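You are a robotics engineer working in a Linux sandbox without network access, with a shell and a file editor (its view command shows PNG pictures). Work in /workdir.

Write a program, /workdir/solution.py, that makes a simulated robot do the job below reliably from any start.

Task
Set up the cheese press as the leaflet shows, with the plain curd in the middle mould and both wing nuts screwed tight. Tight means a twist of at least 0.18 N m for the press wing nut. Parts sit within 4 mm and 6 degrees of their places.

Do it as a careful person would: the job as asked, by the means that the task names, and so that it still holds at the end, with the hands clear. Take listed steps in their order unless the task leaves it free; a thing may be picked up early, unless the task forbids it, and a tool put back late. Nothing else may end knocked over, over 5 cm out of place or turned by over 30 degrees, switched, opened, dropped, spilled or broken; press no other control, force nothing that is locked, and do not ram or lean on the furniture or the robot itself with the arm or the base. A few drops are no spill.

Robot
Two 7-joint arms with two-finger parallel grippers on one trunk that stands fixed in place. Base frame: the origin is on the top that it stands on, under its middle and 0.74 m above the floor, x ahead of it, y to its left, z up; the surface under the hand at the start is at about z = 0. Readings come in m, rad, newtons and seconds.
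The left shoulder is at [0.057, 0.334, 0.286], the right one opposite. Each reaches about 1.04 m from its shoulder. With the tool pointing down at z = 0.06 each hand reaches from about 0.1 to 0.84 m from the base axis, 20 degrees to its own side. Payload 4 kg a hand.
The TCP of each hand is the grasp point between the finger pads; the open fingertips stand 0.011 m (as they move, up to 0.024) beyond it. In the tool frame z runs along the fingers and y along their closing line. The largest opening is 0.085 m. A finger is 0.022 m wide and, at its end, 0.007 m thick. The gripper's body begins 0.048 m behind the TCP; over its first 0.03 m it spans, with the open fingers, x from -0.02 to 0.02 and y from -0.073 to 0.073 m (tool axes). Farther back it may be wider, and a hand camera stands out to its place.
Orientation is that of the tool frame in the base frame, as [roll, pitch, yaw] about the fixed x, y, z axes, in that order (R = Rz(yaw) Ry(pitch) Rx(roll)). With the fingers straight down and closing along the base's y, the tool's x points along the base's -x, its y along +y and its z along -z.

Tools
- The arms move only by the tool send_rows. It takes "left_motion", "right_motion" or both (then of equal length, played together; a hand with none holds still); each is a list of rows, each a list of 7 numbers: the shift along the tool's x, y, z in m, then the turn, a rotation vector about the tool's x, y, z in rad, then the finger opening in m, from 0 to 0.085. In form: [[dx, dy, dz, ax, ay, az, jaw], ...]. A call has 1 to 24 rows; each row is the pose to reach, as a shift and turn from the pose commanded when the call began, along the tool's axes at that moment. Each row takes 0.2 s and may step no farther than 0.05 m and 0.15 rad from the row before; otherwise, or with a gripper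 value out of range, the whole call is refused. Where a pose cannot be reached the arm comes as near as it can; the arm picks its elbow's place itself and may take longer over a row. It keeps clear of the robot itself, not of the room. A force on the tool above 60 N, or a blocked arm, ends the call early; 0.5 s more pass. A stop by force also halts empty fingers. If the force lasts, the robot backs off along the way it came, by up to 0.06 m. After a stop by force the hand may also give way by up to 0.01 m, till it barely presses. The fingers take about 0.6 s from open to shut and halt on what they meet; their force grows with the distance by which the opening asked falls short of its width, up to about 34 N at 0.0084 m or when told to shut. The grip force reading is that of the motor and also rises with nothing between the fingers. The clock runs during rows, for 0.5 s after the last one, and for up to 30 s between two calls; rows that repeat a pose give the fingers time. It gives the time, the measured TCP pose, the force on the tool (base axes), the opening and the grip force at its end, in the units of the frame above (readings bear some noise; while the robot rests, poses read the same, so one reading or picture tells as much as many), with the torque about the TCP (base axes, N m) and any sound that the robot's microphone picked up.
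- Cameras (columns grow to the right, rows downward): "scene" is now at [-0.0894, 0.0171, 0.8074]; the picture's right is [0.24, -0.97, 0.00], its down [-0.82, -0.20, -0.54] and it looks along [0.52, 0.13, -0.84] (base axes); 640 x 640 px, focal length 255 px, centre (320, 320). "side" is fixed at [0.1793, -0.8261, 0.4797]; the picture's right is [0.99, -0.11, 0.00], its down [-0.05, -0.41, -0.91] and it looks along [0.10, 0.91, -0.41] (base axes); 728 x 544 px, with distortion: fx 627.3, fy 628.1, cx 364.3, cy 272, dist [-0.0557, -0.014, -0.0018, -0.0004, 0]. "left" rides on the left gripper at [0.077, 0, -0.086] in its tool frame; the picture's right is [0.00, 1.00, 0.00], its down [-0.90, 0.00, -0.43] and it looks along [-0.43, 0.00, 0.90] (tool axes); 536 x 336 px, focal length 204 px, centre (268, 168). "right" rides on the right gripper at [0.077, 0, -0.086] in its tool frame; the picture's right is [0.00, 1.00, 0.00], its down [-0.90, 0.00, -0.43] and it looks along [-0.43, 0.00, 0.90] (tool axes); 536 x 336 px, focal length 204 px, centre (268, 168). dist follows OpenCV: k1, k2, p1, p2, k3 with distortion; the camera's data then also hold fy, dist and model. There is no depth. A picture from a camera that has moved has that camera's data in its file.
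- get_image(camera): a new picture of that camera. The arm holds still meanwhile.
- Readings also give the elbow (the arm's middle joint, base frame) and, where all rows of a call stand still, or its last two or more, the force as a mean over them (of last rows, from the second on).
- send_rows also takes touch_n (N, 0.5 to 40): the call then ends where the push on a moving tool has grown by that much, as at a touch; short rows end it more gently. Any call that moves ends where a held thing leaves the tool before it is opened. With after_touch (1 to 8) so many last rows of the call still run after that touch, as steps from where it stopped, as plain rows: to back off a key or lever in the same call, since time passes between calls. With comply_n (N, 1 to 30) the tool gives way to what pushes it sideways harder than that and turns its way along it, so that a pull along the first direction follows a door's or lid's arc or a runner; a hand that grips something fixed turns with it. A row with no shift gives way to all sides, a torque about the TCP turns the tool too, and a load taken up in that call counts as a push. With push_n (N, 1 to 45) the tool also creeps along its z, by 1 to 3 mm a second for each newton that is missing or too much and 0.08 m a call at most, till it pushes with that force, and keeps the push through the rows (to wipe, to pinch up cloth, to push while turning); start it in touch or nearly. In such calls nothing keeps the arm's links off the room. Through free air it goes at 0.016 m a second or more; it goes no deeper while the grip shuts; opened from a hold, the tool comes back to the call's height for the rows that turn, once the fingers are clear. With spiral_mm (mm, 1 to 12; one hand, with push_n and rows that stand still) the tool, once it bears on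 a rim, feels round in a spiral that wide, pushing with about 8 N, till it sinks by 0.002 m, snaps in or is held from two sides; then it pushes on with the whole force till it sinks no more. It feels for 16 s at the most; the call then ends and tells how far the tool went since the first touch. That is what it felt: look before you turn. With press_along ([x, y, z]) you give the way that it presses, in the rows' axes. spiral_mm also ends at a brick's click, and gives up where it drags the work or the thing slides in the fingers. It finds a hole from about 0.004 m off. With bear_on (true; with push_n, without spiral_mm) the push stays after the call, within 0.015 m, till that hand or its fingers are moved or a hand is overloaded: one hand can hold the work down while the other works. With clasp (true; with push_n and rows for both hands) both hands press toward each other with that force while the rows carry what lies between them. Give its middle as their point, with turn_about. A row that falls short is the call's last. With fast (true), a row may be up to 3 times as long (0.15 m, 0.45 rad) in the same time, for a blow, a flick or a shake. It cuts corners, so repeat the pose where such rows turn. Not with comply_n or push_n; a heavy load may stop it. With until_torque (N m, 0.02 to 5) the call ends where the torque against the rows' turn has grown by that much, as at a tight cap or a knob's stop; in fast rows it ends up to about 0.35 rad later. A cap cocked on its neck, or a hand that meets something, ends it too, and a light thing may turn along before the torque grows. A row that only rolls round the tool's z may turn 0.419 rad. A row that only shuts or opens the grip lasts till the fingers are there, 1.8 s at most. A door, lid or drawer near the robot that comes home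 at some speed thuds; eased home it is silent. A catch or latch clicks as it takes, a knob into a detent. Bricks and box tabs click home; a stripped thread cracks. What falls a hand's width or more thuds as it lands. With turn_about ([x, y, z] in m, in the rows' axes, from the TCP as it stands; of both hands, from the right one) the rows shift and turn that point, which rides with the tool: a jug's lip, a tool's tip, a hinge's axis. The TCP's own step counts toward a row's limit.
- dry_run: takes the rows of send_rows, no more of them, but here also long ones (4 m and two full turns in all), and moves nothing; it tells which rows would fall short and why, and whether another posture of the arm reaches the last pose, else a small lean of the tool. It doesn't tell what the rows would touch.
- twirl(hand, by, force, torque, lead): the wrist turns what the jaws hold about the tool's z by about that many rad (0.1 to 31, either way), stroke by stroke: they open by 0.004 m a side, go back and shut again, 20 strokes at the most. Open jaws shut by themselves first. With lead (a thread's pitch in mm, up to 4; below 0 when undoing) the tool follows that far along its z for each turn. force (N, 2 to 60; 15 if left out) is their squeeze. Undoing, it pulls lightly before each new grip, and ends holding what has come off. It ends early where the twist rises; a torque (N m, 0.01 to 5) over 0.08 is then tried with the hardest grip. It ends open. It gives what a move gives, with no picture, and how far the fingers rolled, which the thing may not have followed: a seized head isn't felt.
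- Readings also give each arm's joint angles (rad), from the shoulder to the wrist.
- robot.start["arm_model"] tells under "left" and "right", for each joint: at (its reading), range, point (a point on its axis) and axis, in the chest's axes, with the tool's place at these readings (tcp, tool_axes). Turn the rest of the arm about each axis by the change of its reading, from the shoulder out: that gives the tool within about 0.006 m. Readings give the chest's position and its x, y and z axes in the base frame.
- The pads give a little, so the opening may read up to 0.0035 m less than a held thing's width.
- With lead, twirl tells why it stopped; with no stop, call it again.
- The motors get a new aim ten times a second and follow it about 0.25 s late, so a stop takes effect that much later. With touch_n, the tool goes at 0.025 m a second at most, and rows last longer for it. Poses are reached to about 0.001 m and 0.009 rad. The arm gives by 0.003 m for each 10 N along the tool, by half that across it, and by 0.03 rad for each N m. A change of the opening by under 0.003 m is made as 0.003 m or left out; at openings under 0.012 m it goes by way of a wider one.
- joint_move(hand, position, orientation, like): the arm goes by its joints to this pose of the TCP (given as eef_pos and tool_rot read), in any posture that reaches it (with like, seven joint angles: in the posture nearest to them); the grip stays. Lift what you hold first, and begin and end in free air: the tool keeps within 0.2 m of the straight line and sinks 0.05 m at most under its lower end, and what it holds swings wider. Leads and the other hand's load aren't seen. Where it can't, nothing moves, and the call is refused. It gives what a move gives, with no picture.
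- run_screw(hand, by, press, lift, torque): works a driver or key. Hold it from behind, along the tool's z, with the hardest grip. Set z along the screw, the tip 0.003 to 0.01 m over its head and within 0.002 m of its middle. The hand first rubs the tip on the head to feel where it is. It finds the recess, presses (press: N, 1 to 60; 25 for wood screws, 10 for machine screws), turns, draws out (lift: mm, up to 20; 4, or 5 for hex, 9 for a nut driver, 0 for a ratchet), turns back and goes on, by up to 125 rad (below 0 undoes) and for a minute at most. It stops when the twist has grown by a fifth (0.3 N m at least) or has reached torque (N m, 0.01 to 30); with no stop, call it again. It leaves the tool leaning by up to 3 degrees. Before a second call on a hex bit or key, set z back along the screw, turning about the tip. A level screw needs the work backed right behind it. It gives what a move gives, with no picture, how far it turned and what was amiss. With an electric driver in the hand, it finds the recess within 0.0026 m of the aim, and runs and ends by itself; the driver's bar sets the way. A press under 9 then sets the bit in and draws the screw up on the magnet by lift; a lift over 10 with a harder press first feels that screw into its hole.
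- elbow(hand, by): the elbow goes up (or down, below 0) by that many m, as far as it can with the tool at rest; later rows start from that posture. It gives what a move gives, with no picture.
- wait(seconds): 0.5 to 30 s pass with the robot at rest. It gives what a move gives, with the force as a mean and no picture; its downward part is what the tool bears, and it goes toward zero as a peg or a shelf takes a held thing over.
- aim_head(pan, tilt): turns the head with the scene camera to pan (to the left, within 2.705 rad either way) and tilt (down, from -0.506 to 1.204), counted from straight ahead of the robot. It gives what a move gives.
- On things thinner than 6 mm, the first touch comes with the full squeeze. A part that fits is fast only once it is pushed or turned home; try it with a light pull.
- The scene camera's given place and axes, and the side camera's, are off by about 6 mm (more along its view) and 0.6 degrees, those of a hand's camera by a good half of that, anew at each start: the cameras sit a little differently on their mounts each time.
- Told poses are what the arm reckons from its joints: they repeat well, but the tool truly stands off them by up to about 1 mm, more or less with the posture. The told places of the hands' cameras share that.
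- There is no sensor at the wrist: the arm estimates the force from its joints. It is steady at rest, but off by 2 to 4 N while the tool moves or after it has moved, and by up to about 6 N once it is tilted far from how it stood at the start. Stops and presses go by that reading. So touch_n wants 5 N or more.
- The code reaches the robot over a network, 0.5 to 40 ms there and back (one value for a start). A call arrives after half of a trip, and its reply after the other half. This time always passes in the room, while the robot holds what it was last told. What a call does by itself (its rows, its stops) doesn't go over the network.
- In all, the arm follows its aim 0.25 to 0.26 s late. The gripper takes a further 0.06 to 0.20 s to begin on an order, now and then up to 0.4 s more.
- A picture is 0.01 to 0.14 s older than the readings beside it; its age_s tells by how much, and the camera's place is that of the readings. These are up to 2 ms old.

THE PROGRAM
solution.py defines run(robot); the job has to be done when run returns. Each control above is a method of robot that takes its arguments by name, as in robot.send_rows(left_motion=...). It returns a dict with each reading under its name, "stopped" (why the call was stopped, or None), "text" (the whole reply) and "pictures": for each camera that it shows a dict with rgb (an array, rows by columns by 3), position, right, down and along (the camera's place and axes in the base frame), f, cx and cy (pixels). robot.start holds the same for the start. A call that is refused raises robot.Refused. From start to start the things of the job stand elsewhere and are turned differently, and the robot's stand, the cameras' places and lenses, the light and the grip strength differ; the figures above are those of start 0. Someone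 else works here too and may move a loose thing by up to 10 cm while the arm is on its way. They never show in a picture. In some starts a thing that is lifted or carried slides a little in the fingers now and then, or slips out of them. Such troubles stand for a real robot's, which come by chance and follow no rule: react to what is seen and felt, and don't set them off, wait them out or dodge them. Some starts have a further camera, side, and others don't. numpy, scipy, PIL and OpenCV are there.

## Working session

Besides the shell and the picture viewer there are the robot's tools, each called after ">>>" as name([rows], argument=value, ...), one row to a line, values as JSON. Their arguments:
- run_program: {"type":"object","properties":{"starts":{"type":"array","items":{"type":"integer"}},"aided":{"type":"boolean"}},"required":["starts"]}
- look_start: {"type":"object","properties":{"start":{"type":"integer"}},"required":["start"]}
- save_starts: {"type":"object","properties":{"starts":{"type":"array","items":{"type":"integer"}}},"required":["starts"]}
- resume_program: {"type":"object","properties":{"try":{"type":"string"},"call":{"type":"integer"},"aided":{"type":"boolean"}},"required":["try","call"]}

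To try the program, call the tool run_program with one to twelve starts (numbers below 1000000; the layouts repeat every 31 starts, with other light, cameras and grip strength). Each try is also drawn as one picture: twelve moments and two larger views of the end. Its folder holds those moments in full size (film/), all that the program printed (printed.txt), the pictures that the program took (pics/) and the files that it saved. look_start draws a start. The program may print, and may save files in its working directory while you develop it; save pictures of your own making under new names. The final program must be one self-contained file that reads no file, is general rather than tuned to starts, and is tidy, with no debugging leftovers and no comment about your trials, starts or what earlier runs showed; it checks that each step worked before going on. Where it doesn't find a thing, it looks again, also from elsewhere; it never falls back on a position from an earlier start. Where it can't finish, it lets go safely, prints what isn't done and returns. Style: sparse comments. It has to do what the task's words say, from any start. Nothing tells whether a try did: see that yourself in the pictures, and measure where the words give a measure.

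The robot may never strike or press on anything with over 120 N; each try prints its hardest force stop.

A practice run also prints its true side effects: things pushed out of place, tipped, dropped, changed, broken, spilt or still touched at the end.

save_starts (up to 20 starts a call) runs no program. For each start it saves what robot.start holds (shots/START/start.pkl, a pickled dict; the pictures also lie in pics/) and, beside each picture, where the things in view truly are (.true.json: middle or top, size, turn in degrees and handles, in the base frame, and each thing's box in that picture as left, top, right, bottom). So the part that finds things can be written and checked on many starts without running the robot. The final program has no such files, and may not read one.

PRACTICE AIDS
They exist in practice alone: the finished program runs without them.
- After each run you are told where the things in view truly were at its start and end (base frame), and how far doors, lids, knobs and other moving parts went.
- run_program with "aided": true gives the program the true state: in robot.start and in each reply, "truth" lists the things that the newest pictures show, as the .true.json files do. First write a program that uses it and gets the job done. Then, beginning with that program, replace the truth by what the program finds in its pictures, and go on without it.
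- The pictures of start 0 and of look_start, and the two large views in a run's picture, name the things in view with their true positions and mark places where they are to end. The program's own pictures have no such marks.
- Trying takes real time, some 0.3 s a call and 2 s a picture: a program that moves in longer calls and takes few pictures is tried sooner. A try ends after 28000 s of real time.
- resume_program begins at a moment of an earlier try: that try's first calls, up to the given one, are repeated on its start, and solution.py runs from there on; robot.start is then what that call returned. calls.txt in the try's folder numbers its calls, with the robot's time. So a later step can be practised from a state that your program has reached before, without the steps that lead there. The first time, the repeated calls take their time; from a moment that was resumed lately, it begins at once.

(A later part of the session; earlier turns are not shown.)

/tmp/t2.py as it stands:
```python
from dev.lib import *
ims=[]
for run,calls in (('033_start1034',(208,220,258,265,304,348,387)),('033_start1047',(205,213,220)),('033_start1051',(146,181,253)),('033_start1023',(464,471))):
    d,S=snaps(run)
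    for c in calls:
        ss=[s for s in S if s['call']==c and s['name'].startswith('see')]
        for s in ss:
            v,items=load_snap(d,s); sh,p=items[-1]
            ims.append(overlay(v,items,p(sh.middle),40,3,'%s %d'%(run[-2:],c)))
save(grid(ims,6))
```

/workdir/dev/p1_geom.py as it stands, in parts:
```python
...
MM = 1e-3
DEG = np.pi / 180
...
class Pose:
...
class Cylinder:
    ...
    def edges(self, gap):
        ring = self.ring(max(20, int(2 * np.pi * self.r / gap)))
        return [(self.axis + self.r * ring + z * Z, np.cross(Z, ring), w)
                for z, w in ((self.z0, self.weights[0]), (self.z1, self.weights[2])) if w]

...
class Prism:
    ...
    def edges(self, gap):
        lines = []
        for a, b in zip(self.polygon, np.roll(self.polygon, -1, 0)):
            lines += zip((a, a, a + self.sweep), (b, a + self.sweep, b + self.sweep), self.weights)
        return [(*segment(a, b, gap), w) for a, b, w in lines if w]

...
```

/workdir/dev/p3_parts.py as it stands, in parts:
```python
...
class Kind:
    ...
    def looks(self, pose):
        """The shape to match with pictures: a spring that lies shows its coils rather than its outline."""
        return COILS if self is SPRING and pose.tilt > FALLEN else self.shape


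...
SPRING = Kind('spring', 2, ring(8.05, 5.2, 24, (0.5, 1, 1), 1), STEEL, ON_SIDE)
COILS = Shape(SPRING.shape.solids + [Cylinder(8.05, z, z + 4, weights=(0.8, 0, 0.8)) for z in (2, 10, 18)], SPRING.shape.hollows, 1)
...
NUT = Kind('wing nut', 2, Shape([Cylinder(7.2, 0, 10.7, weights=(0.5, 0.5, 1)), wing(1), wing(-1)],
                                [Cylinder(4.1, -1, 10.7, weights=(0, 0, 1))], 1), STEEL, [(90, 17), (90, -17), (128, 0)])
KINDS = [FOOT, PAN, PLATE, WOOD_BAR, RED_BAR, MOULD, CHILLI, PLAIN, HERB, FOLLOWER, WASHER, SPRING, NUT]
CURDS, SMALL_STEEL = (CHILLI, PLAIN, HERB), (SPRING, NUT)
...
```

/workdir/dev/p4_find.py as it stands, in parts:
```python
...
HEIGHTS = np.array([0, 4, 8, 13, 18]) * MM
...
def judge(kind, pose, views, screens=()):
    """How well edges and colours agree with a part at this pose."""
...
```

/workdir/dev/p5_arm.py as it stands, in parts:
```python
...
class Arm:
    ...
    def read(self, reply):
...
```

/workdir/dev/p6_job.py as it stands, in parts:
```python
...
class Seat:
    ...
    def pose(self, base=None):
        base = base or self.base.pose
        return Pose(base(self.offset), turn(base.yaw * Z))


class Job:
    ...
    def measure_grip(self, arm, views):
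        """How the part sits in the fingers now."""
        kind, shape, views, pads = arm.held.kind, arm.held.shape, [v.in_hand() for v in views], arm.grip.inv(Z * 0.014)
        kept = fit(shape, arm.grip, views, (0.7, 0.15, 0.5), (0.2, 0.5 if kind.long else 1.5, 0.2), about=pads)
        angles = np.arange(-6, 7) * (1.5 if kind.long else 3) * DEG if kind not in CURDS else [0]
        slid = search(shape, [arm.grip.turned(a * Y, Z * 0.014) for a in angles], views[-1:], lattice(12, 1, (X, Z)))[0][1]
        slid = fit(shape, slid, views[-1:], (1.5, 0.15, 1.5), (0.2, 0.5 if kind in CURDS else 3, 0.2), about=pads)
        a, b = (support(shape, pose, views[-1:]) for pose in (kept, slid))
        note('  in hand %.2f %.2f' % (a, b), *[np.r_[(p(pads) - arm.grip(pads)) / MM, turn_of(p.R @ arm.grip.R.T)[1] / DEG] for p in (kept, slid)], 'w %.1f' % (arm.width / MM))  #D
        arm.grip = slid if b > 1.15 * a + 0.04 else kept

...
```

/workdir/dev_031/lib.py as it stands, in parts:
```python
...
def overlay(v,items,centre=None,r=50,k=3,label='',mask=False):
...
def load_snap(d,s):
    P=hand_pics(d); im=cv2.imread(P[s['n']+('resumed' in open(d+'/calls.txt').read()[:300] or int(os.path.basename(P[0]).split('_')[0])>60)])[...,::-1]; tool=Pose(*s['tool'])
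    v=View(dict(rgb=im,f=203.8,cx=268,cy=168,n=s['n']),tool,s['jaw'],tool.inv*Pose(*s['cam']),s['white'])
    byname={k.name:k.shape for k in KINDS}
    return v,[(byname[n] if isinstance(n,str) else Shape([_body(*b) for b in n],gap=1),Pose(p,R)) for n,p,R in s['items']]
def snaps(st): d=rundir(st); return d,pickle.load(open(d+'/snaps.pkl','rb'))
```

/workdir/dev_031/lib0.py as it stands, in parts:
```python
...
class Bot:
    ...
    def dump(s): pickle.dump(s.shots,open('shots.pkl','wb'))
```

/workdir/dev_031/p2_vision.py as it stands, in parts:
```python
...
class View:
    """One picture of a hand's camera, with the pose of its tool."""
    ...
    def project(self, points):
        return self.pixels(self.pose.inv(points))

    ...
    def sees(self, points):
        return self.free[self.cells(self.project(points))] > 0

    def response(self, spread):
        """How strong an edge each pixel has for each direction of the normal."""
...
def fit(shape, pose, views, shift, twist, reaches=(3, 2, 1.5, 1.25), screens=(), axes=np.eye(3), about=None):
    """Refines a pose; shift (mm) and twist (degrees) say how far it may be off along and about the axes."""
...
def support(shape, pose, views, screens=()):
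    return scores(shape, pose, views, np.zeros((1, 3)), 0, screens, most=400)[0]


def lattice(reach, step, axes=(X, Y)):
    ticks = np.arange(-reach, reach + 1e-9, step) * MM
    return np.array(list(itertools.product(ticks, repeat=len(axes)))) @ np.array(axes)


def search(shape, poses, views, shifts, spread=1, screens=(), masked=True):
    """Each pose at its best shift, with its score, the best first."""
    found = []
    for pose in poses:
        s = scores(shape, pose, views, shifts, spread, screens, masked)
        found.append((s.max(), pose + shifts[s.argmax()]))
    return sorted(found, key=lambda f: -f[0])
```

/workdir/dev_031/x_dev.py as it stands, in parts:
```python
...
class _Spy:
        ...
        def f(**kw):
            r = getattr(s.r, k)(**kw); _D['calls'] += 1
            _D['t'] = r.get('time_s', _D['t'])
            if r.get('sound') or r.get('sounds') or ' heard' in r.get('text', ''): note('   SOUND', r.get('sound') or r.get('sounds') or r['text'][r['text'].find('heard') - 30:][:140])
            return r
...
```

```bash
cd /workdir && ./sh 1030 "== fetch wing" 70; ls runs/033_start1030; cat runs/033_start1030/printed.txt | head -30
```

```text
 186 == fetch wing nut
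 187 dry right (row 12: the arm would meet the other arm; short by 0.02 m and 0.628 rad
 189 dry left (row 8: joint 4 at its end (1 is at the shoulder); short by 0.023 m and 0.524 rad
 190 shift cost 58.8 ('right', ([-1., -6., 11.]), '35', ([0.39, 0.29, 0.03]), '53')
 197 seen wing nut 0.24 moved [-11.96 -2.55 2.59] z 21.9 tilt 17.3
 197 plan right cost 127.9 lean 17 [ 0.55 -0.36 0.05] [0.96 1.3 1.24 1.4 ]
 198 shift cost 43.2 ('right', ([18., 1., 11.]), '0', ([ 0.45, -0.36, 0.04]), '17')
 208 seen wing nut 0.40 moved [ -7.9 1.62 -21.11] z 8.1 tilt 82.5
 208 TROUBLE the wing nut is no longer there
 241 dry right (row 9: joint 4 at its end (1 is at the shoulder); short by 0.016 m and 0.506 rad
 242 shift cost 19.5 ('right', ([-2., -8., 14.]), '15', ([0.37, 0.3 , 0.03]), '55')
 248 seen wing nut 0.05 moved [-1.56 14.76 0.47] z 17.9 tilt 0.0
 248 TROUBLE the wing nut is no longer there
 279 shift cost inf None
 280 dry right (row 5: joint 6, 7 at its end (1 is at the shoulder); short by 0.016 m and 1.902 rad
 281 dry right (row 5: joint 6, 7 at its end (1 is at the shoulder); short by 0.019 m and 2.077 rad
 288 seen wing nut 0.39 moved [-9.37 17.18 -7.97] z 10.0 tilt 0.0
 288 plan right cost 133.4 lean 0 [ 0.55 -0.34 0.04] [ 0.81 1.69 0.74 -1.75]
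 288 shift cost inf None
 289 shift cost 28.2 ('right', ([-0., -0., 2.]), '0', ([ 0.47, -0.35, 0.03]), '0')
 295 seen mould 0.73 moved [-0.28 0.26 0.92] z 7.6 tilt 0.2
 296 shift cost 21.4 ('right', ([0., 0., 1.]), '0', ([ 0.47, -0.35, 0.03]), '0')
 304 grip 52.0 [-0.56 -0.08 -0.21] F 16.9 jaw 47.0
 311 set down [ 0.47 -0.35 0.03]
 312 plan right cost 6.9 lean 0 [ 0.55 -0.34 0.04] [ 0.81 1.69 0.74 -1.75]
 313 shift cost 5.5 ('right', ([-18., 0., 11.]), '0', ([0.46, 0.18, 0.04]), '0')
 319 seen wing nut 0.02 moved [-7.44 18.19 -9.78] z -0.3 tilt 0.0
 319 TROUBLE the wing nut is no longer there
 324 NOT FETCHED
 324 == topple spring
 327 plan left cost 2.5 lean 0 [0.21 0.04 0.03] [ 0.62 2.26 0.44 -0.53]
 336 seen spring 0.56 moved [0.34 0.29 0.92] z 0.2 tilt 0.1
 343 grip 16.8 [ 0.13 0.38 -0.18] F 24.8 jaw 7.5
 344 FETCHED 0
 347 short [-19.48 -13.2 -0.45] [ 3.91 -1.74 -35.95] [0.39 0.18 0.2 ] [ 0.86 1.02 1.55 1.87 -1. 2.05 -3.06]
 347 TROUBLE the left hand fell short
 353 set down [0.21 0.04 0.01]
 353 == fetch toppled spring
 381 plan left cost 2.5 lean 0 [0.21 0.04 0.03] [0.62 2.25 0.44 0.52]
 387 seen spring 0.64 moved [-0.18 0.81 -1.5 ] z -1.7 tilt 0.0
 394 grip 16.8 [ 0.26 -0.13 -0.07] F 24.0 jaw 7.5
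 395 FETCHED 1
 401 set down [0.21 0.04 0.01]
 401 == topple wing nut
 402 plan left cost 2.0 lean 0 [ 0.25 -0.12 0.03] [ 0.81 1.69 0.74 -1.55]
 408 seen wing nut 0.56 moved [-0.1 -0.35 -0.03] z 8.5 tilt 0.0
 415 grip 15.6 [ 0.16 -0.38 0.19] F 21.8 jaw 6.0
 416 FETCHED 0
 423 == fetch toppled wing nut
 453 dry left (row 5: joint 6, 7 at its end (1 is at the shoulder); short by 0.006 m and 0.436 rad
 454 plan left cost 2.5 lean 0 [0.49 0.29 0.04] [0.73 1.9 0.64 1.02]
 460 seen wing nut 0.57 moved [ 1.27 1.93 -3.34] z 8.8 tilt 0.1
 467 grip 15.6 [ 0.04 0.04 -0.11] F 25.6 jaw 6.0
 468 FETCHED 1
 474 set down [0.49 0.29 0.02]
 474 end t 778.0
calls.txt
film
film.png
log.txt
pics
printed.txt
snaps.pkl
solution.py
state134.pkl
state42.pkl
state92.pkl
wooden bar fetched after 1
wing nut NOT fetched
spring fetched after 0
spring fetched after 1
wing nut fetched after 0
wing nut fetched after 1
```

```bash
cd /workdir && cat dev/show.py; grep -n "stock" runs/033_start1030/log.txt | cut -c1-900 | head -3; ./py dev/show.py 033_start1030 'see wing' 60 3 4; ls shots/7 shots/7/pics
```

```text
# show.py start[,start] pattern [r k cols]
from dev.lib import *
import re
r,k,cols=(list(map(int,sys.argv[3:]))+[50,3,5][len(sys.argv[3:]):])
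ims=[]
for st in sys.argv[1].split(','):
    d,S=snaps(st)
    for s in S:
        if re.search(sys.argv[2],'%s %d'%(s['name'],s['call'])):
            v,items=load_snap(d,s); sh,p=items[-1]
            ims.append(overlay(v,items if not os.environ.get('RAW') else [],p(sh.middle) if r else None,r,k,'%s %s %d'%(st[-5:],s['name'],s['call'])))
print(len(ims)); save(grid(ims[:40],cols))
3:  42 stock [('wooden ', 196, 250, 7, 0, 0.94), ('red bar', 252, 269, 23, 0, 0.88), ('drainin', 405, 290, 14, 0, 0.79), ('whey pa', 494, 342, 12, 0, 0.73), ('chilli ', 423, -278, 21, 0, 0.91), ('mould', 532, -346, 28, 0, 0.88), ('mould', 511, -262, 30, 0, 0.88), ('mould', 484, -153, 30, 0, 0.87), ('herb cu', 415, -209, 21, 0, 0.84), ('washer', 255, -255, 18, 0, 0.84), ('washer', 255, -195, 18, 0, 0.81), ('followe', 335, -209, 25, 0, 0.76), ('followe', 341, -337, 24, 0, 0.71), ('followe', 128, -139, 17, 0, 0.69), ('plain c', 311, -439, 16, 0, 0.65), ('spring', 211, 44, 13, 0, 0.74), ('spring', 201, 9, 12, 0, 0.72), ('wing nu', 132, 36, 9, 0, 0.58), ('wing nu', 253, -121, 11, 0, 0.52), ('wing nu', 560, -360, 28, 88, 0.3)]
56: 240 stock [('wooden ', 169, 251, 7, 0, 0.97), ('red bar', 252, 269, 23, 0, 0.88), ('chilli ', 423, -278, 21, 0, 0.91), ('mould', 532, -346, 28, 0, 0.88), ('mould', 511, -262, 30, 0, 0.88), ('mould', 484, -153, 30, 0, 0.87), ('herb cu', 415, -209, 21, 0, 0.84), ('washer', 255, -255, 18, 0, 0.84), ('washer', 255, -195, 18, 0, 0.81), ('followe', 335, -209, 25, 0, 0.76), ('followe', 341, -337, 24, 0, 0.71), ('followe', 128, -139, 17, 0, 0.69), ('plain c', 311, -439, 16, 0, 0.65), ('spring', 202, 9, 12, 0, 0.61), ('spring', 211, 44, 12, 0, 0.58), ('wing nu', 133, 36, 10, 0, 0.52), ('wing nu', 255, -119, 18, 0, 0.41), ('wing nu', 560, -359, 26, 97, 0.27)]
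63: 279 stock [('wooden ', 169, 251, 7, 0, 0.97), ('red bar', 252, 269, 23, 0, 0.88), ('chilli ', 423, -278, 21, 0, 0.91), ('mould', 532, -346, 28, 0, 0.88), ('mould', 511, -262, 30, 0, 0.88), ('mould', 484, -153, 30, 0, 0.87), ('herb cu', 415, -209, 21, 0, 0.84), ('washer', 255, -255, 18, 0, 0.84), ('washer', 255, -195, 18, 0, 0.81), ('followe', 335, -209, 25, 0, 0.76), ('followe', 341, -337, 24, 0, 0.71), ('followe', 128, -139, 17, 0, 0.69), ('plain c', 311, -439, 16, 0, 0.65), ('spring', 202, 9, 12, 0, 0.63), ('spring', 211, 44, 11, 0, 0.59), ('wing nu', 133, 36, 9, 0, 0.55), ('wing nu', 255, -119, 18, 0, 0.45), ('wing nu', 561, -360, 27, 89, 0.3)]
14
shots/7:
pics
start.pkl

shots/7/pics:
000_left.json
000_left.png
000_left.true.json
000_right.json
000_right.png
000_right.true.json
000_scene.json
000_scene.png
000_scene.true.json
000_side.json
000_side.png
000_side.true.json
```

View /workdir/pics/a.png

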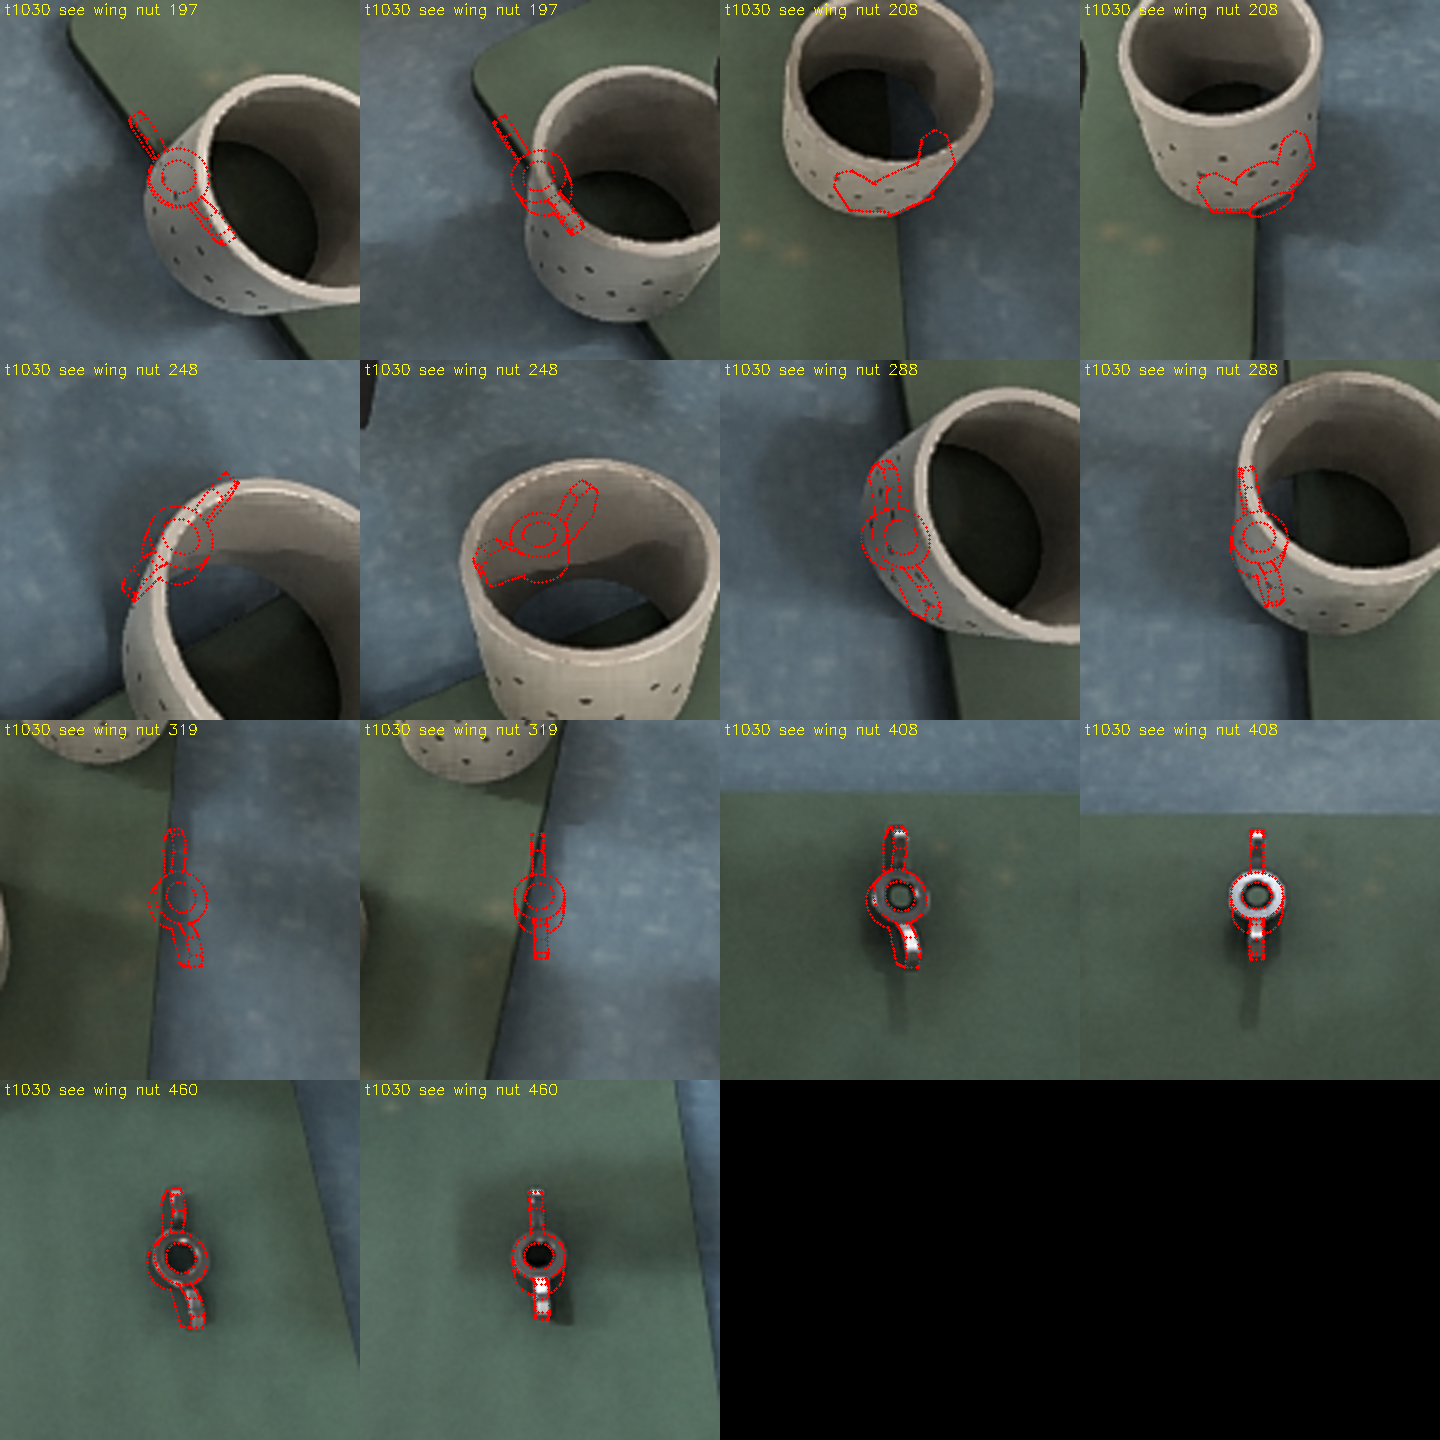

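```bash
cd /workdir && for s in 1039 1047 1051 1023 1042 1034; do echo "-- $s"; cat runs/033_start$s/printed.txt | tr '\n' ';'; echo; done; ./sh 033_start1047 "== fetch wing" 45; ./sh 033_start1051 "== fetch spr" 40
```

```text
-- 1039
wing nut fetched after 1;spring fetched after 0;spring fetched after 2;wing nut fetched after 0;wing nut fetched after 3;
-- 1047
wing nut NOT fetched;spring fetched after 0;spring fetched after 1;wing nut fetched after 0;wing nut fetched after 1;
-- 1051
wing nut NOT fetched;spring fetched after 0;spring fetched after 1;wing nut NOT fetched;
-- 1023
wooden bar fetched after 1;spring fetched after 0;spring fetched after 1;wing nut fetched after 0;wing nut NOT fetched;
-- 1042
wooden bar fetched after 1;spring fetched after 0;spring fetched after 1;wing nut fetched after 0;wing nut fetched after 3;
-- 1034
spring fetched after 0;spring NOT fetched;wing nut NOT fetched;ls: cannot access '/workdir/runs/*_start033_start1047': No such file or directory
sed: can't read /log.txt: No such file or directory
ls: cannot access '/workdir/runs/*_start033_start1051': No such file or directory
sed: can't read /log.txt: No such file or directory
```

```bash
cd /workdir && ./py /tmp/t2.py
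```

```text
(no output)
```

```bash
cd /workdir && ./sh 1047 "== fetch wing" 60; echo; ./sh 1051 "== fetch " 60; grep -m1 stock runs/033_start1051/log.txt | grep -o "('\(spring\|wing\)[^)]*)"
```

```text
 131 == fetch wing nut
 134 dry right (row 5: the arm would meet the other arm; short by 0.023 m and 0.698 rad
 135 dry right (row 5: the arm would meet the other arm; short by 0.023 m and 0.698 rad
 136 dry right (row 5: the arm would meet the other arm; short by 0.023 m and 0.698 rad
 137 dry right (row 5: the arm would meet the other arm; short by 0.048 m and 0.0 rad
 138 dry right (row 5: the arm would meet the other arm; short by 0.048 m and 0.0 rad
 138 shift cost 50.3 ('right', ([ 0., -1., 9.]), '35', ([0.46, 0.34, 0.03]), '57')
 148 seen wing nut 0.40 moved [ 0.72 -0.73 -0.44] z 12.0 tilt 122.7
 155 dragged [-23.1 9.57 0. ] [-22.9 8.9 -3.7] [ 0.5 -0.2 0. ] from z 14.5
 156 stop stopped in row 1 (right hand): the arm was blocked (arm near the robot's body) [ 0.3 -0.4 0.1] [ 0.15 -0.04 0.08]
 156 TROUBLE stopped in row 1 (right hand): the arm was blocked (arm near the robot's body)
 161 dry right (row 11: joint 4 at its end (1 is at the shoulder); short by 0.023 m and 0.733 rad
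 162 shift cost 19.5 ('right', ([ 1., -4., 17.]), '0', ([0.43, 0.34, 0.03]), '55')
 171 seen wing nut 0.62 moved [18.23 -6.37 -0.11] z 14.1 tilt 133.4
 175 dry right (row 11: joint 4 at its end (1 is at the shoulder); short by 0.013 m and 0.419 rad
 176 shift cost 20.3 ('right', ([-0., -2., 8.]), '35', ([0.42, 0.34, 0.03]), '40')
 184 stop stopped in row 1 (right hand): the held thing left the tool [-1.4 0.7 1.3] [-0.08 -0.02 0.01]
 185 grip 29.1 [-0.17 -0.43 0.36] F 0.0 jaw 29.0
 186 TROUBLE the fingers missed the wing nut
 192 dry right (row 5: joint 6, 7 at its end (1 is at the shoulder); short by 0.001 m and 0.698 rad
 195 dry left (row 10: joint 4 at its end (1 is at the shoulder); short by 0.018 m and 0.576 rad
 196 dry right (row 4: the arm would meet the robot's body; short by 0.098 m and 0.279 rad
 197 dry left (row 5: joint 4 at its end (1 is at the shoulder); short by 0.012 m and 1.763 rad
 198 dry right (row 8: joint 6 at its end (1 is at the shoulder); short by 0.05 m and 0.541 rad
 199 shift cost 24.6 ('left', ([ 0., 4., 20.]), '15', ([0.38, 0.3 , 0.03]), '25')
 205 seen wing nut 0.35 moved [7.6 0.21 4.68] z 4.5 tilt 21.4
 205 plan left cost inf lean 21 [0.22 0.15 0.03] [ 0.7 2.25 0.57 -1.78]
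 207 shift cost 3.1 ('right', ([-19., 1., 11.]), '0', ([0.37, 0.31, 0.04]), '21')
 213 seen wing nut 0.24 moved [-4.06 3.15 -4.26] z 14.5 tilt 133.1
 213 shift cost inf None
 220 seen wing nut 0.30 moved [ 3.46 -3.27 3.85] z 3.5 tilt 17.5
 220 plan left cost inf lean 18 [0.22 0.15 0.03] [ 0.67 2.3 0.5 -1.94]
 221 shift cost 3.1 ('right', ([-19., 1., 11.]), '0', ([0.37, 0.31, 0.04]), '18')
 227 seen spring 0.22 moved [ 1.28 4.14 -0.97] z -0.3 tilt 20.1
 253 shift cost inf None
 260 seen wing nut 0.33 moved [-1.1 1.07 0.32] z 13.5 tilt 133.7
 264 dragged [-25. 0. 0.] [-25.2 -0.5 -6.5] [ 0.5 -0.6 0. ] from z 18.7
 265 NOT FETCHED
 265 == topple spring
 268 plan left cost 1.5 lean 20 [0.16 0.08 0.03] [0.68 2.26 0.47 2.15]
 274 seen spring 0.64 moved [ 0.23 0.02 -0.8 ] z -1.2 tilt 0.0
 281 grip 16.4 [-0.38 -0.66 0.37] F 31.1 jaw 7.5
 282 FETCHED 0
 284 short [-49.55 -51.96 0.95] [ 5.59 4.81 -70.25] [0.28 0.2 0.19] [-0.87 -0.14 -0.94 2.53 -0.89 0.83 2.08]
 284 TROUBLE the left hand fell short
 289 set down [0.15 0.07 0.01]
 289 == fetch toppled spring
 317 dry left (row 9: joint 4 at its end (1 is at the shoulder); short by 0.027 m and 0.82 rad
 318 plan left cost 1.5 lean 20 [0.16 0.07 0.03] [0.69 2.19 0.58 2.28]
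 324 seen spring 0.71 moved [ 0.22 -0.39 -0.11] z -0.9 tilt 0.0
 331 grip 16.7 [-0.39 -0.23 0.87] F 31.6 jaw 7.5
 332 FETCHED 1
 338 set down [0.15 0.07 0.01]
 338 == topple wing nut
 339 dry left (row 5: joint 6, 7 at its end (1 is at the shoulder); short by 0.007 m and 0.995 rad
 340 dry left (row 8: joint 6, 7 at its end (1 is at the shoulder); short by 0.011 m and 1.257 rad
 342 plan right cost 4.8 lean 0 [ 0.25 -0.02 0.03] [0.66 2.12 0.51 1.51]
 351 seen wing nut 0.47 moved [ 0.54 -0.08 0.87] z 8.3 tilt 0.0
 358 grip 15.5 [0.06 0.6 0.4 ] F 29.9 jaw 6.0
 359 FETCHED 0

 134 == fetch wing nut
 134 shift cost inf None
 146 seen spring 0.28 moved [ 2.09 -0.1 6.26] z 1.4 tilt 14.6
 174 shift cost inf None
 181 seen spring 0.26 moved [-0.4 17.34 -8.17] z 16.1 tilt 82.0
 181 TROUBLE the spring is no longer there
 214 shift cost 10.5 ('left', ([-0., 4., 16.]), '0', ([0.49, 0.21, 0.03]), '68')
 220 seen spring 0.42 moved [-3.29 1.9 -0.5 ] z 4.8 tilt 84.6
 221 dry left (row 8: joint 6, 7 at its end (1 is at the shoulder); short by 0.003 m and 0.122 rad
 222 dry left (row 7: joint 6 at its end (1 is at the shoulder); short by 0.012 m and 0.367 rad
 223 dry left (row 8: joint 4 at its end (1 is at the shoulder); short by 0.016 m and 0.524 rad
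 225 shift cost 9.9 ('right', ([-0., 4., 15.]), '15', ([0.46, 0.25, 0.04]), '55')
 233 grip 15.5 [-0.35 0.52 -0.19] F 31.7 jaw 7.5
 237 short [-11.63 -13.11 -1. ] [ 1.41 -2.53 23.42] [0.36 0.15 0.15] [-1.96 -1.22 -2. 0.67 -0.99 2.05 -3.07]
 237 TROUBLE the right hand fell short
 243 set down [ 0.2 -0.03 0.01]
 243 plan right cost 98.6 lean 0 [ 0.52 -0.45 0.04] [0.79 1.73 0.73 1.45]
 247 shift cost 5.3 ('right', ([-18., 0., 11.]), '0', ([0.47, 0.13, 0.04]), '0')
 253 seen wing nut 0.22 moved [-8.49 15.51 1.45] z 22.2 tilt 83.8
 253 TROUBLE the wing nut is no longer there
 284 shift cost inf None
 295 seen spring 0.48 moved [-1.06 1.45 -5.57] z 4.9 tilt 88.6
 302 dragged [-25. 0. 0.] [-25.3 1.2 0.9] [ 2.1 -1.4 7.1] from z 15.9
 303 NOT FETCHED
 303 == topple spring
 307 plan left cost 2.0 lean 20 [ 0.19 -0.13 0.03] [ 0.73 2.06 0.5 -1.91]
 316 seen spring 0.59 moved [ 0.61 2.64 -3.06] z -3.5 tilt 0.0
 323 grip 16.8 [ 0.38 -0.21 -0.05] F 36.8 jaw 7.5
 324 FETCHED 0
 327 short [-79.51 -91.84 1.65] [ -8.63 12. 121.32] [0.42 0.13 0.22] [ 0.59 0.98 -0.99 1.22 0.74 2.05 3.06]
 327 TROUBLE the left hand fell short
 333 set down [ 0.2 -0.13 0.01]
 333 == fetch toppled spring
 363 plan left cost 2.0 lean 20 [ 0.19 -0.13 0.03] [ 0.73 2.06 0.5 -1.92]
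 372 seen spring 0.63 moved [ 0.31 2.67 -2.64] z -3.8 tilt 0.0
 379 grip 16.8 [ 0.29 0.55 -0.1 ] F 39.8 jaw 7.5
 380 FETCHED 1
 386 set down [ 0.2 -0.13 0.01]
 386 == topple wing nut
 386 plan right cost 119.7 lean 0 [ 0.52 -0.44 0.04] [ 0.77 1.74 0.73 -1.71]
 388 dry right (row 5: joint 6, 7 at its end (1 is at the shoulder); short by 0.01 m and 0.942 rad
 389 shift cost 54.7 ('right', ([-18., 0., 11.]), '0', ([0.47, 0.13, 0.04]), '0')
 395 seen wing nut 0.40 moved [-10.23 9.3 -6.91] z 19.2 tilt 89.1
 395 shift cost inf None
 402 seen wing nut 0.28 moved [ -6.95 -13.29 4.82] z 23.3 tilt 85.0
 406 dragged [ 17.68 -17.68 0. ] [ 17.3 -17.5 -4.7] [ 1.3 -1.9 0.4] from z 50.8
 408 dry right (row 5: joint 6, 7 at its end (1 is at the shoulder); short by 0.001 m and 0.454 rad
 409 dry right (row 5: joint 6, 7 at its end (1 is at the shoulder); short by 0.001 m and 0.419 rad
 410 dry right (row 5: joint 6, 7 at its end (1 is at the shoulder); short by 0.001 m and 0.454 rad
 411 dry right (row 5: joint 6, 7 at its end (1 is at the shoulder); short by 0.001 m and 0.419 rad
 412 dry right (row 8: joint 6, 7 at its end (1 is at the shoulder); short by 0.031 m and 1.204 rad
 413 dry right (row 8: joint 6, 7 at its end (1 is at the shoulder); short by 0.031 m and 1.222 rad
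 414 dry right (row 5: joint 6, 7 at its end (1 is at the shoulder); short by 0.001 m and 0.419 rad
 415 dry right (row 8: joint 6, 7 at its end (1 is at the shoulder); short by 0.026 m and 1.134 rad
 416 dry right (row 8: joint 6, 7 at its end (1 is at the shoulder); short by 0.031 m and 1.222 rad
 417 dry right (row 5: joint 6, 7 at its end (1 is at the shoulder); short by 0.001 m and 0.454 rad
 418 shift cost 21.1 ('right', ([-3., 9., 13.]), '0', ([0.47, 0.15, 0.03]), '25')
 424 seen spring 0.20 moved [-20.55 19.98 2.23] z 25.0 tilt 85.4
 450 shift cost inf None
 457 seen spring 0.39 moved [-5.86 1.17 1.18] z 7.3 tilt 86.0
('spring', 201, -132, 14, 0, 0.72)
('wing nu', 249, -75, 18, 0, 0.59)
('wing nu', 255, -169, 20, 0, 0.48)
('wing nu', 199, -29, 7, 94, 0.35)
```

View /workdir/pics/a.png

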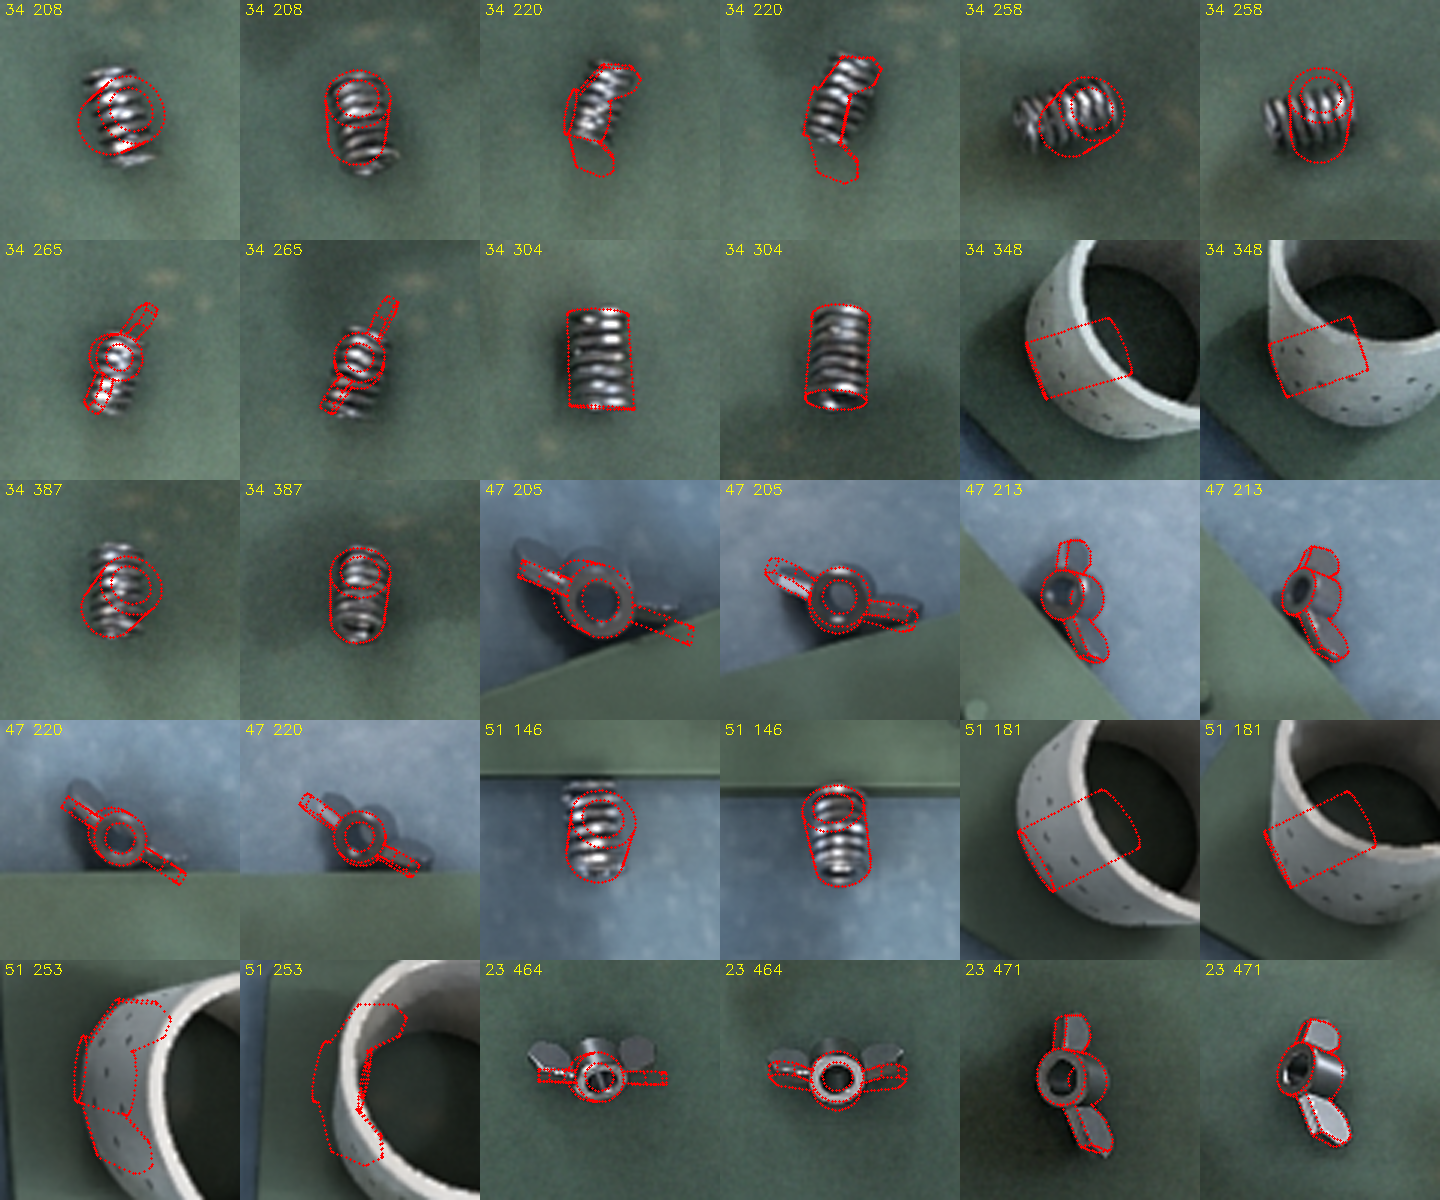

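```bash
mkdir -p /tmp/w && cd /workdir && cat > /tmp/w/collect.py <<'E'
from dev.lib import *
cases=[]
for run in sorted(os.listdir('runs')):
    if run[:3] not in ('031','032','033') or not os.path.exists('runs/%s/snaps.pkl'%run): continue
    d,S=snaps(run)
    for c in sorted({s['call'] for s in S if s['name'] in('see spring','see wing nut')}):
        raw=[s for s in S if s['call']==c and s['name'].startswith('see')]
        ss=[load_snap(d,s) for s in raw]; sh,p=ss[0][1][-1]
        cases.append(dict(run=run,call=c,kind=raw[0]['name'][4:],p=p.p,R=p.R,mid=p(sh.middle),views=[(v.rgb.astype(np.uint8),v.tool.p,v.tool.R,v.pose.p,v.pose.R,v.jaw,v.white) for v,_ in ss]))
pickle.dump(cases,open('/tmp/w/cases.pkl','wb')); print(len(cases))
from collections import Counter
print(Counter(c['run'] for c in cases))
E
./py /tmp/w/collect.py
```

```text
175
Counter({'031_start1047': 17, '031_start1051': 16, '031_start1039': 15, '033_start1051': 12, '033_start1047': 11, '033_start1023': 10, '033_start1034': 10, '033_start1030': 9, '031_start1038': 8, '032_start1039': 7, '032_start1051': 7, '033_start1039': 7, '031_start1027': 6, '032_start1047': 6, '033_start1042': 6, '031_start1023': 5, '031_start1028': 5, '031_start1032': 5, '031_start1035': 5, '031_start1030': 4, '031_start1042': 4})
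```

```bash
cd /workdir && cat > /tmp/w/hyp.py <<'E'
from dev.lib import *
import multiprocessing as mp
NUT.falls=[(90,17),(90,-17),(132,0)]
def mkviews(c): 
    return [View(dict(rgb=im,f=203.8,cx=268,cy=168),Pose(tp,tR),jaw,Pose(tp,tR).inv*Pose(cp,cR),w) for im,tp,tR,cp,cR,jaw,w in c['views']]
def hyps(V,place,reach=14):
    out=[]; spot=np.r_[place[:2],0.02]
    V=[v for v in V if v.sees(spot)]
    if not V: return out
    step=np.linalg.norm(V[0].pose.p-spot)/V[0].f*1.6/MM
    shifts=np.vstack([lattice(reach,step)+z*Z for z in HEIGHTS[:4]])
    for kind,(turns,twist) in itertools.product(SMALL_STEEL,((standing,0.3),(leaning,6),(lying,6))):
        shape=kind.shape
        poses=[Pose(np.r_[(place-R@shape.middle)[:2],-(shape.corners@R.T)[:,2].min()],R) for R in turns(kind,0)]
        for s,pose in search(kind.looks(poses[0]),poses,V,shifts,1)[:4]:
            pose=fit(shape,pose,V,3,(twist,twist,6),(2,1.5,1.25))
            out.append((kind.name,turns.__name__,pose.p,pose.R,s))
    return out
def work(c): return hyps(mkviews(c),c['mid'])
if __name__=='__main__':
    cases=pickle.load(open('/tmp/w/cases.pkl','rb'))
    with mp.Pool(2) as P: H=P.map(work,cases)
    pickle.dump(H,open('/tmp/w/hyps.pkl','wb'))
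E
time ./py /tmp/w/hyp.py
```

```text
real	2m14.272s
user	4m24.812s
sys	0m0.363s
```

```bash
cd /workdir && cat > /tmp/w/feat.py <<'E'
exec(open('/tmp/w/hyp.py').read().split("if __name__")[0])
cases=pickle.load(open('/tmp/w/cases.pkl','rb')); H=pickle.load(open('/tmp/w/hyps.pkl','rb'))
by={k.name:k for k in KINDS}
def silhouette(v,shape,pose):
    m=np.zeros(v.free.shape,np.uint8)
    for s in shape.solids:
        cv2.fillConvexPoly(m,cv2.convexHull((v.project(pose(s.corners))*16).round().astype(np.int32)),1,cv2.LINE_8,4)
    return m
def feats(args):
    c,hs=args; V=mkviews(c); V=[v for v in V if v.sees(np.r_[c['mid'][:2],0.02])]; out=[]
    maps=[]
    for v in V:
        grad=v.response(0).max(0)/255.
        maps.append((v.glitter*v.free,grad*v.free,(v.glitter-0.2).clip(0)*v.free,(grad-0.3).clip(0)*v.free))
    for name,cls,p,R,s in hs:
        k=by[name]; pose=Pose(p,R); f=dict(name=name,cls=cls,p=p,R=R,s=s,tilt=pose.tilt/DEG,mid=pose(k.shape.middle))
        f['sup']=support(k.looks(pose),pose,V); f['supp']=support(k.shape,pose,V); f['supc']=support(COILS if k is SPRING else k.shape,pose,V)
        f['judge']=judge(k,pose,V); f['n']=sum(v.edges(k.shape,v.pose.inv*pose)[3].sum() for v in V)
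        cov=np.zeros(4); area=0; ring=np.zeros(4); ra=0
        for v,M in zip(V,maps):
            m=silhouette(v,k.shape,pose); d=cv2.dilate(m,np.ones((3,3))); r=cv2.dilate(m,np.ones((11,11)))-cv2.dilate(m,np.ones((5,5)))
            cov+=[x[d>0].sum() for x in M]; area+=d.sum(); ring+=[x[r>0].sum() for x in M]; ra+=r.sum()
        f.update(cov=cov,area=area,ring=ring/max(ra,1),low=pose(k.shape.corners)[:,2].min()); out.append(f)
    return out
if __name__=='__main__':
    with mp.Pool(2) as P: F=P.map(feats,list(zip(cases,H)))
    pickle.dump(F,open('/tmp/w/feats.pkl','wb'))
    def lab(f): return f['name'][0]+('S' if f['tilt']<8 else 'L' if f['tilt']<40 else 'F' if f['tilt']<110 or f['name']=='spring' else 'U')
    bonus=dict(standing=1.1,leaning=0.93,lying=1)
    ms=[lambda f:f['judge']*bonus[f['cls']]*f['n']**0.6, lambda f:f['sup']*bonus[f['cls']]*f['cov'][1], lambda f:f['sup']*bonus[f['cls']]*f['cov'][3], lambda f:f['sup']*bonus[f['cls']]*f['cov'][2]]
    for i,(c,fs) in enumerate(zip(cases,F)):
        if not fs: print(i,'none'); continue
        b=[max(fs,key=m) for m in ms]; L=[lab(f) for f in b]
        if len(set(L))>1 or L[0][1]!='S' or b[0]['judge']<0.4: print(i,c['run'][1:3],c['run'][-2:],c['call'],*L,'%.2f %.2f'%(b[0]['judge'],b[2]['sup']),end=' | ')
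E
time ./py /tmp/w/feat.py
```

```text
3 31 23 1004 wL wS wL wL 0.42 0.43 | 9 31 27 985 wS sS sS sS 0.46 0.59 | 14 31 28 829 wS wS wS sS 0.44 0.47 | 23 31 32 794 wS sS wS sS 0.51 0.53 | 25 31 35 579 sL sS sS sS 0.18 0.32 | 33 31 38 774 wS sS wS wS 0.39 0.42 | 34 31 38 793 wS sS wS sS 0.52 0.52 | 36 31 38 840 wS wS wS sS 0.52 0.56 | 38 31 39 706 sS sS sS sS 0.21 0.34 | 42 31 39 984 wF wF wF wF 0.56 0.53 | 43 31 39 1031 wF wF wF wF 0.56 0.53 | 44 31 39 1055 wF wF wF wF 0.32 0.48 | 45 31 39 1081 wF wF wF wF 0.33 0.49 | 46 31 39 1125 wF wF wF wF 0.57 0.54 | 47 31 39 1153 wF wF wF wF 0.51 0.52 | 48 31 39 1205 wF wF wF wF 0.58 0.55 | 49 31 39 1232 wF wF wF wF 0.50 0.48 | 50 31 39 1259 wF wF wF wF 0.50 0.50 | 51 31 39 1311 wF wF wF wF 0.40 0.47 | 52 31 39 1341 wF wF wF wF 0.39 0.47 | 59 31 47 711 sF sF sF sF 0.39 0.44 | 62 31 47 936 wF wF wF wF 0.37 0.50 | 63 31 47 958 wF wF wF wF 0.45 0.50 | 64 31 47 986 wF wF wF wF 0.34 0.54 | 65 31 47 1007 wF wF wF wF 0.43 0.52 | 66 31 47 1029 wF wF wF wF 0.39 0.49 | 67 31 47 1051 wF wF wF wF 0.41 0.51 | 68 31 47 1074 wF wF wF wF 0.45 0.54 | 69 31 47 1095 wF wF wF wU 0.57 0.54 | 70 31 47 1117 wF wF wF wF 0.38 0.51 | 71 31 47 1148 wF wF wF wF 0.35 0.51 | 72 31 47 1169 wF wF wF wF 0.30 0.49 | 73 31 47 1191 wF wF wF wF 0.47 0.45 | 74 31 51 588 wS wS wS sS 0.49 0.57 | 76 31 51 640 sF sF sF sF 0.39 0.43 | 77 31 51 647 sF sF sF sF 0.45 0.50 | 78 31 51 659 sF sF sF sF 0.38 0.42 | 79 31 51 688 sS sF sF sF 0.28 0.36 | 80 31 51 728 sF sF sF sF 0.46 0.48 | 81 31 51 751 sF sF sF sF 0.39 0.46 | 82 31 51 762 sF sF sF sF 0.40 0.48 | 84 31 51 786 sS sF sF sF 0.31 0.43 | 85 31 51 792 wF sF sF sF 0.26 0.42 | 86 31 51 813 sF sF sF sF 0.42 0.49 | 87 31 51 825 sF sF sF sF 0.45 0.56 | 88 31 51 869 sF sF sF sF 0.46 0.51 | 89 31 51 891 sF sF sF sF 0.37 0.40 | 90 32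 39 54 wF wF wF wF 0.48 0.54 | 91 32 39 98 wF wF wF wF 0.59 0.57 | 92 32 39 116 wF wF wF wF 0.56 0.55 | 93 32 39 129 wU wU wU wU 0.47 0.56 | 94 32 39 146 wU wU wU wU 0.46 0.47 | 95 32 39 168 wU wU wU wU 0.50 0.53 | 97 32 47 51 wF wF wF wF 0.54 0.54 | 98 32 47 66 wU wU wU wU 0.51 0.57 | 99 32 47 78 wL wU wU wS 0.45 0.50 | 100 32 47 116 wU wU wU wU 0.31 0.54 | 101 32 47 128 wF wF wF wF 0.27 0.51 | 103 32 51 50 sS sF sF sF 0.28 0.38 | 104 32 51 58 sF sF sF sF 0.47 0.53 | 105 32 51 75 sF sF sF sF 0.46 0.50 | 106 32 51 96 sF sF sF sF 0.36 0.42 | 107 32 51 112 sF sF sF sF 0.37 0.43 | 108 32 51 125 sF sF sF sF 0.42 0.48 | 109 32 51 174 sF sF sF sF 0.40 0.46 | 113 33 23 464 wU wU wU wU 0.49 0.51 | 114 33 23 471 wU wU wU wU 0.42 0.46 | 115 33 23 483 wU wU wU wU 0.53 0.53 | 116 33 23 514 wF wF wF wF 0.57 0.59 | 117 33 23 543 wF wF wF wF 0.53 0.54 | 118 33 23 573 wF wF wF wF 0.56 0.58 | 119 33 23 599 wF wF wF wF 0.53 0.53 | 120 33 30 197 wL wF wF wL 0.28 0.27 | 121 33 30 208 wS wF wF sF 0.15 0.38 | 122 33 30 248 wL wF wF wF 0.18 0.30 | 123 33 30 288 wS wF wF wF 0.16 0.34 | 124 33 30 319 wL wS wS wS 0.03 0.30 | 130 33 34 208 sS sF sF sF 0.31 0.47 | 131 33 34 220 sS sF sF sF 0.29 0.38 | 132 33 34 258 sF sF sF sF 0.37 0.42 | 133 33 34 265 sS sF sF sF 0.30 0.35 | 134 33 34 304 sF sF sF sF 0.33 0.38 | 135 33 34 348 wF wF wF wF 0.19 0.40 | 136 33 34 387 wS sF sF sF 0.24 0.38 | 137 33 34 422 sS sF sF sF 0.33 0.38 | 138 33 34 436 wU wU wU wU 0.21 0.42 | 139 33 39 141 wF wF wF wF 0.32 0.46 | 140 33 39 167 wS sS wS sS 0.51 0.57 | 144 33 39 279 wS sS wS sS 0.51 0.56 | 150 33 42 346 wS sS wS sS 0.54 0.58 | 152 33 47 148 wU wU wU wU 0.39 0.50 | 153 33 47 171 wU wU wU wU 0.61 0.61 | 154 33 47 205 wL wU wU wS 0.37 0.49 | 155 33 47 213 wU wU wU wU 0.24 0.51 | 156 33 47 220 wL wU wU wS 0.33 0.45 |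 157 33 47 227 wU wU wU wU 0.21 0.51 | 158 33 47 260 wU wU wU wU 0.34 0.53 | 163 33 51 146 sF sF sF sF 0.37 0.40 | 164 33 51 181 wS wF wF sF 0.16 0.40 | 165 33 51 220 sF sF sF sF 0.40 0.45 | 166 33 51 253 wL wF wF wF 0.31 0.43 | 167 33 51 295 sF sF sF sF 0.49 0.53 | 170 33 51 395 wF wF wF wF 0.24 0.41 | 171 33 51 402 wF wF wF wF 0.26 0.36 | 172 33 51 424 wF wF wF sF 0.13 0.41 | 173 33 51 457 sF sF sF sF 0.34 0.40 | 174 33 51 498 sF sF sF sF 0.45 0.52 | 
real	0m20.621s
user	0m39.485s
sys	0m0.457s
```

```bash
cd /workdir && cat > /tmp/w/v.py <<'E'
exec(open('/tmp/w/hyp.py').read().split("if __name__")[0])
cases=pickle.load(open('/tmp/w/cases.pkl','rb')); F=pickle.load(open('/tmp/w/feats.pkl','rb')); by={k.name:k for k in KINDS}
ims=[]
for i in map(int,sys.argv[1:]):
    c=cases[i]; f=max(F[i],key=lambda f:f['sup']*f['cov'][1])
    for v in mkviews(c): ims.append(overlay(v,[(by[f['name']].shape,Pose(f['p'],f['R']))],c['mid'],36,3,str(i)))
save(grid(ims,6))
E
./py /tmp/w/v.py 3 9 25 33 38 138 140 23 99
```

```text
(no output)
```

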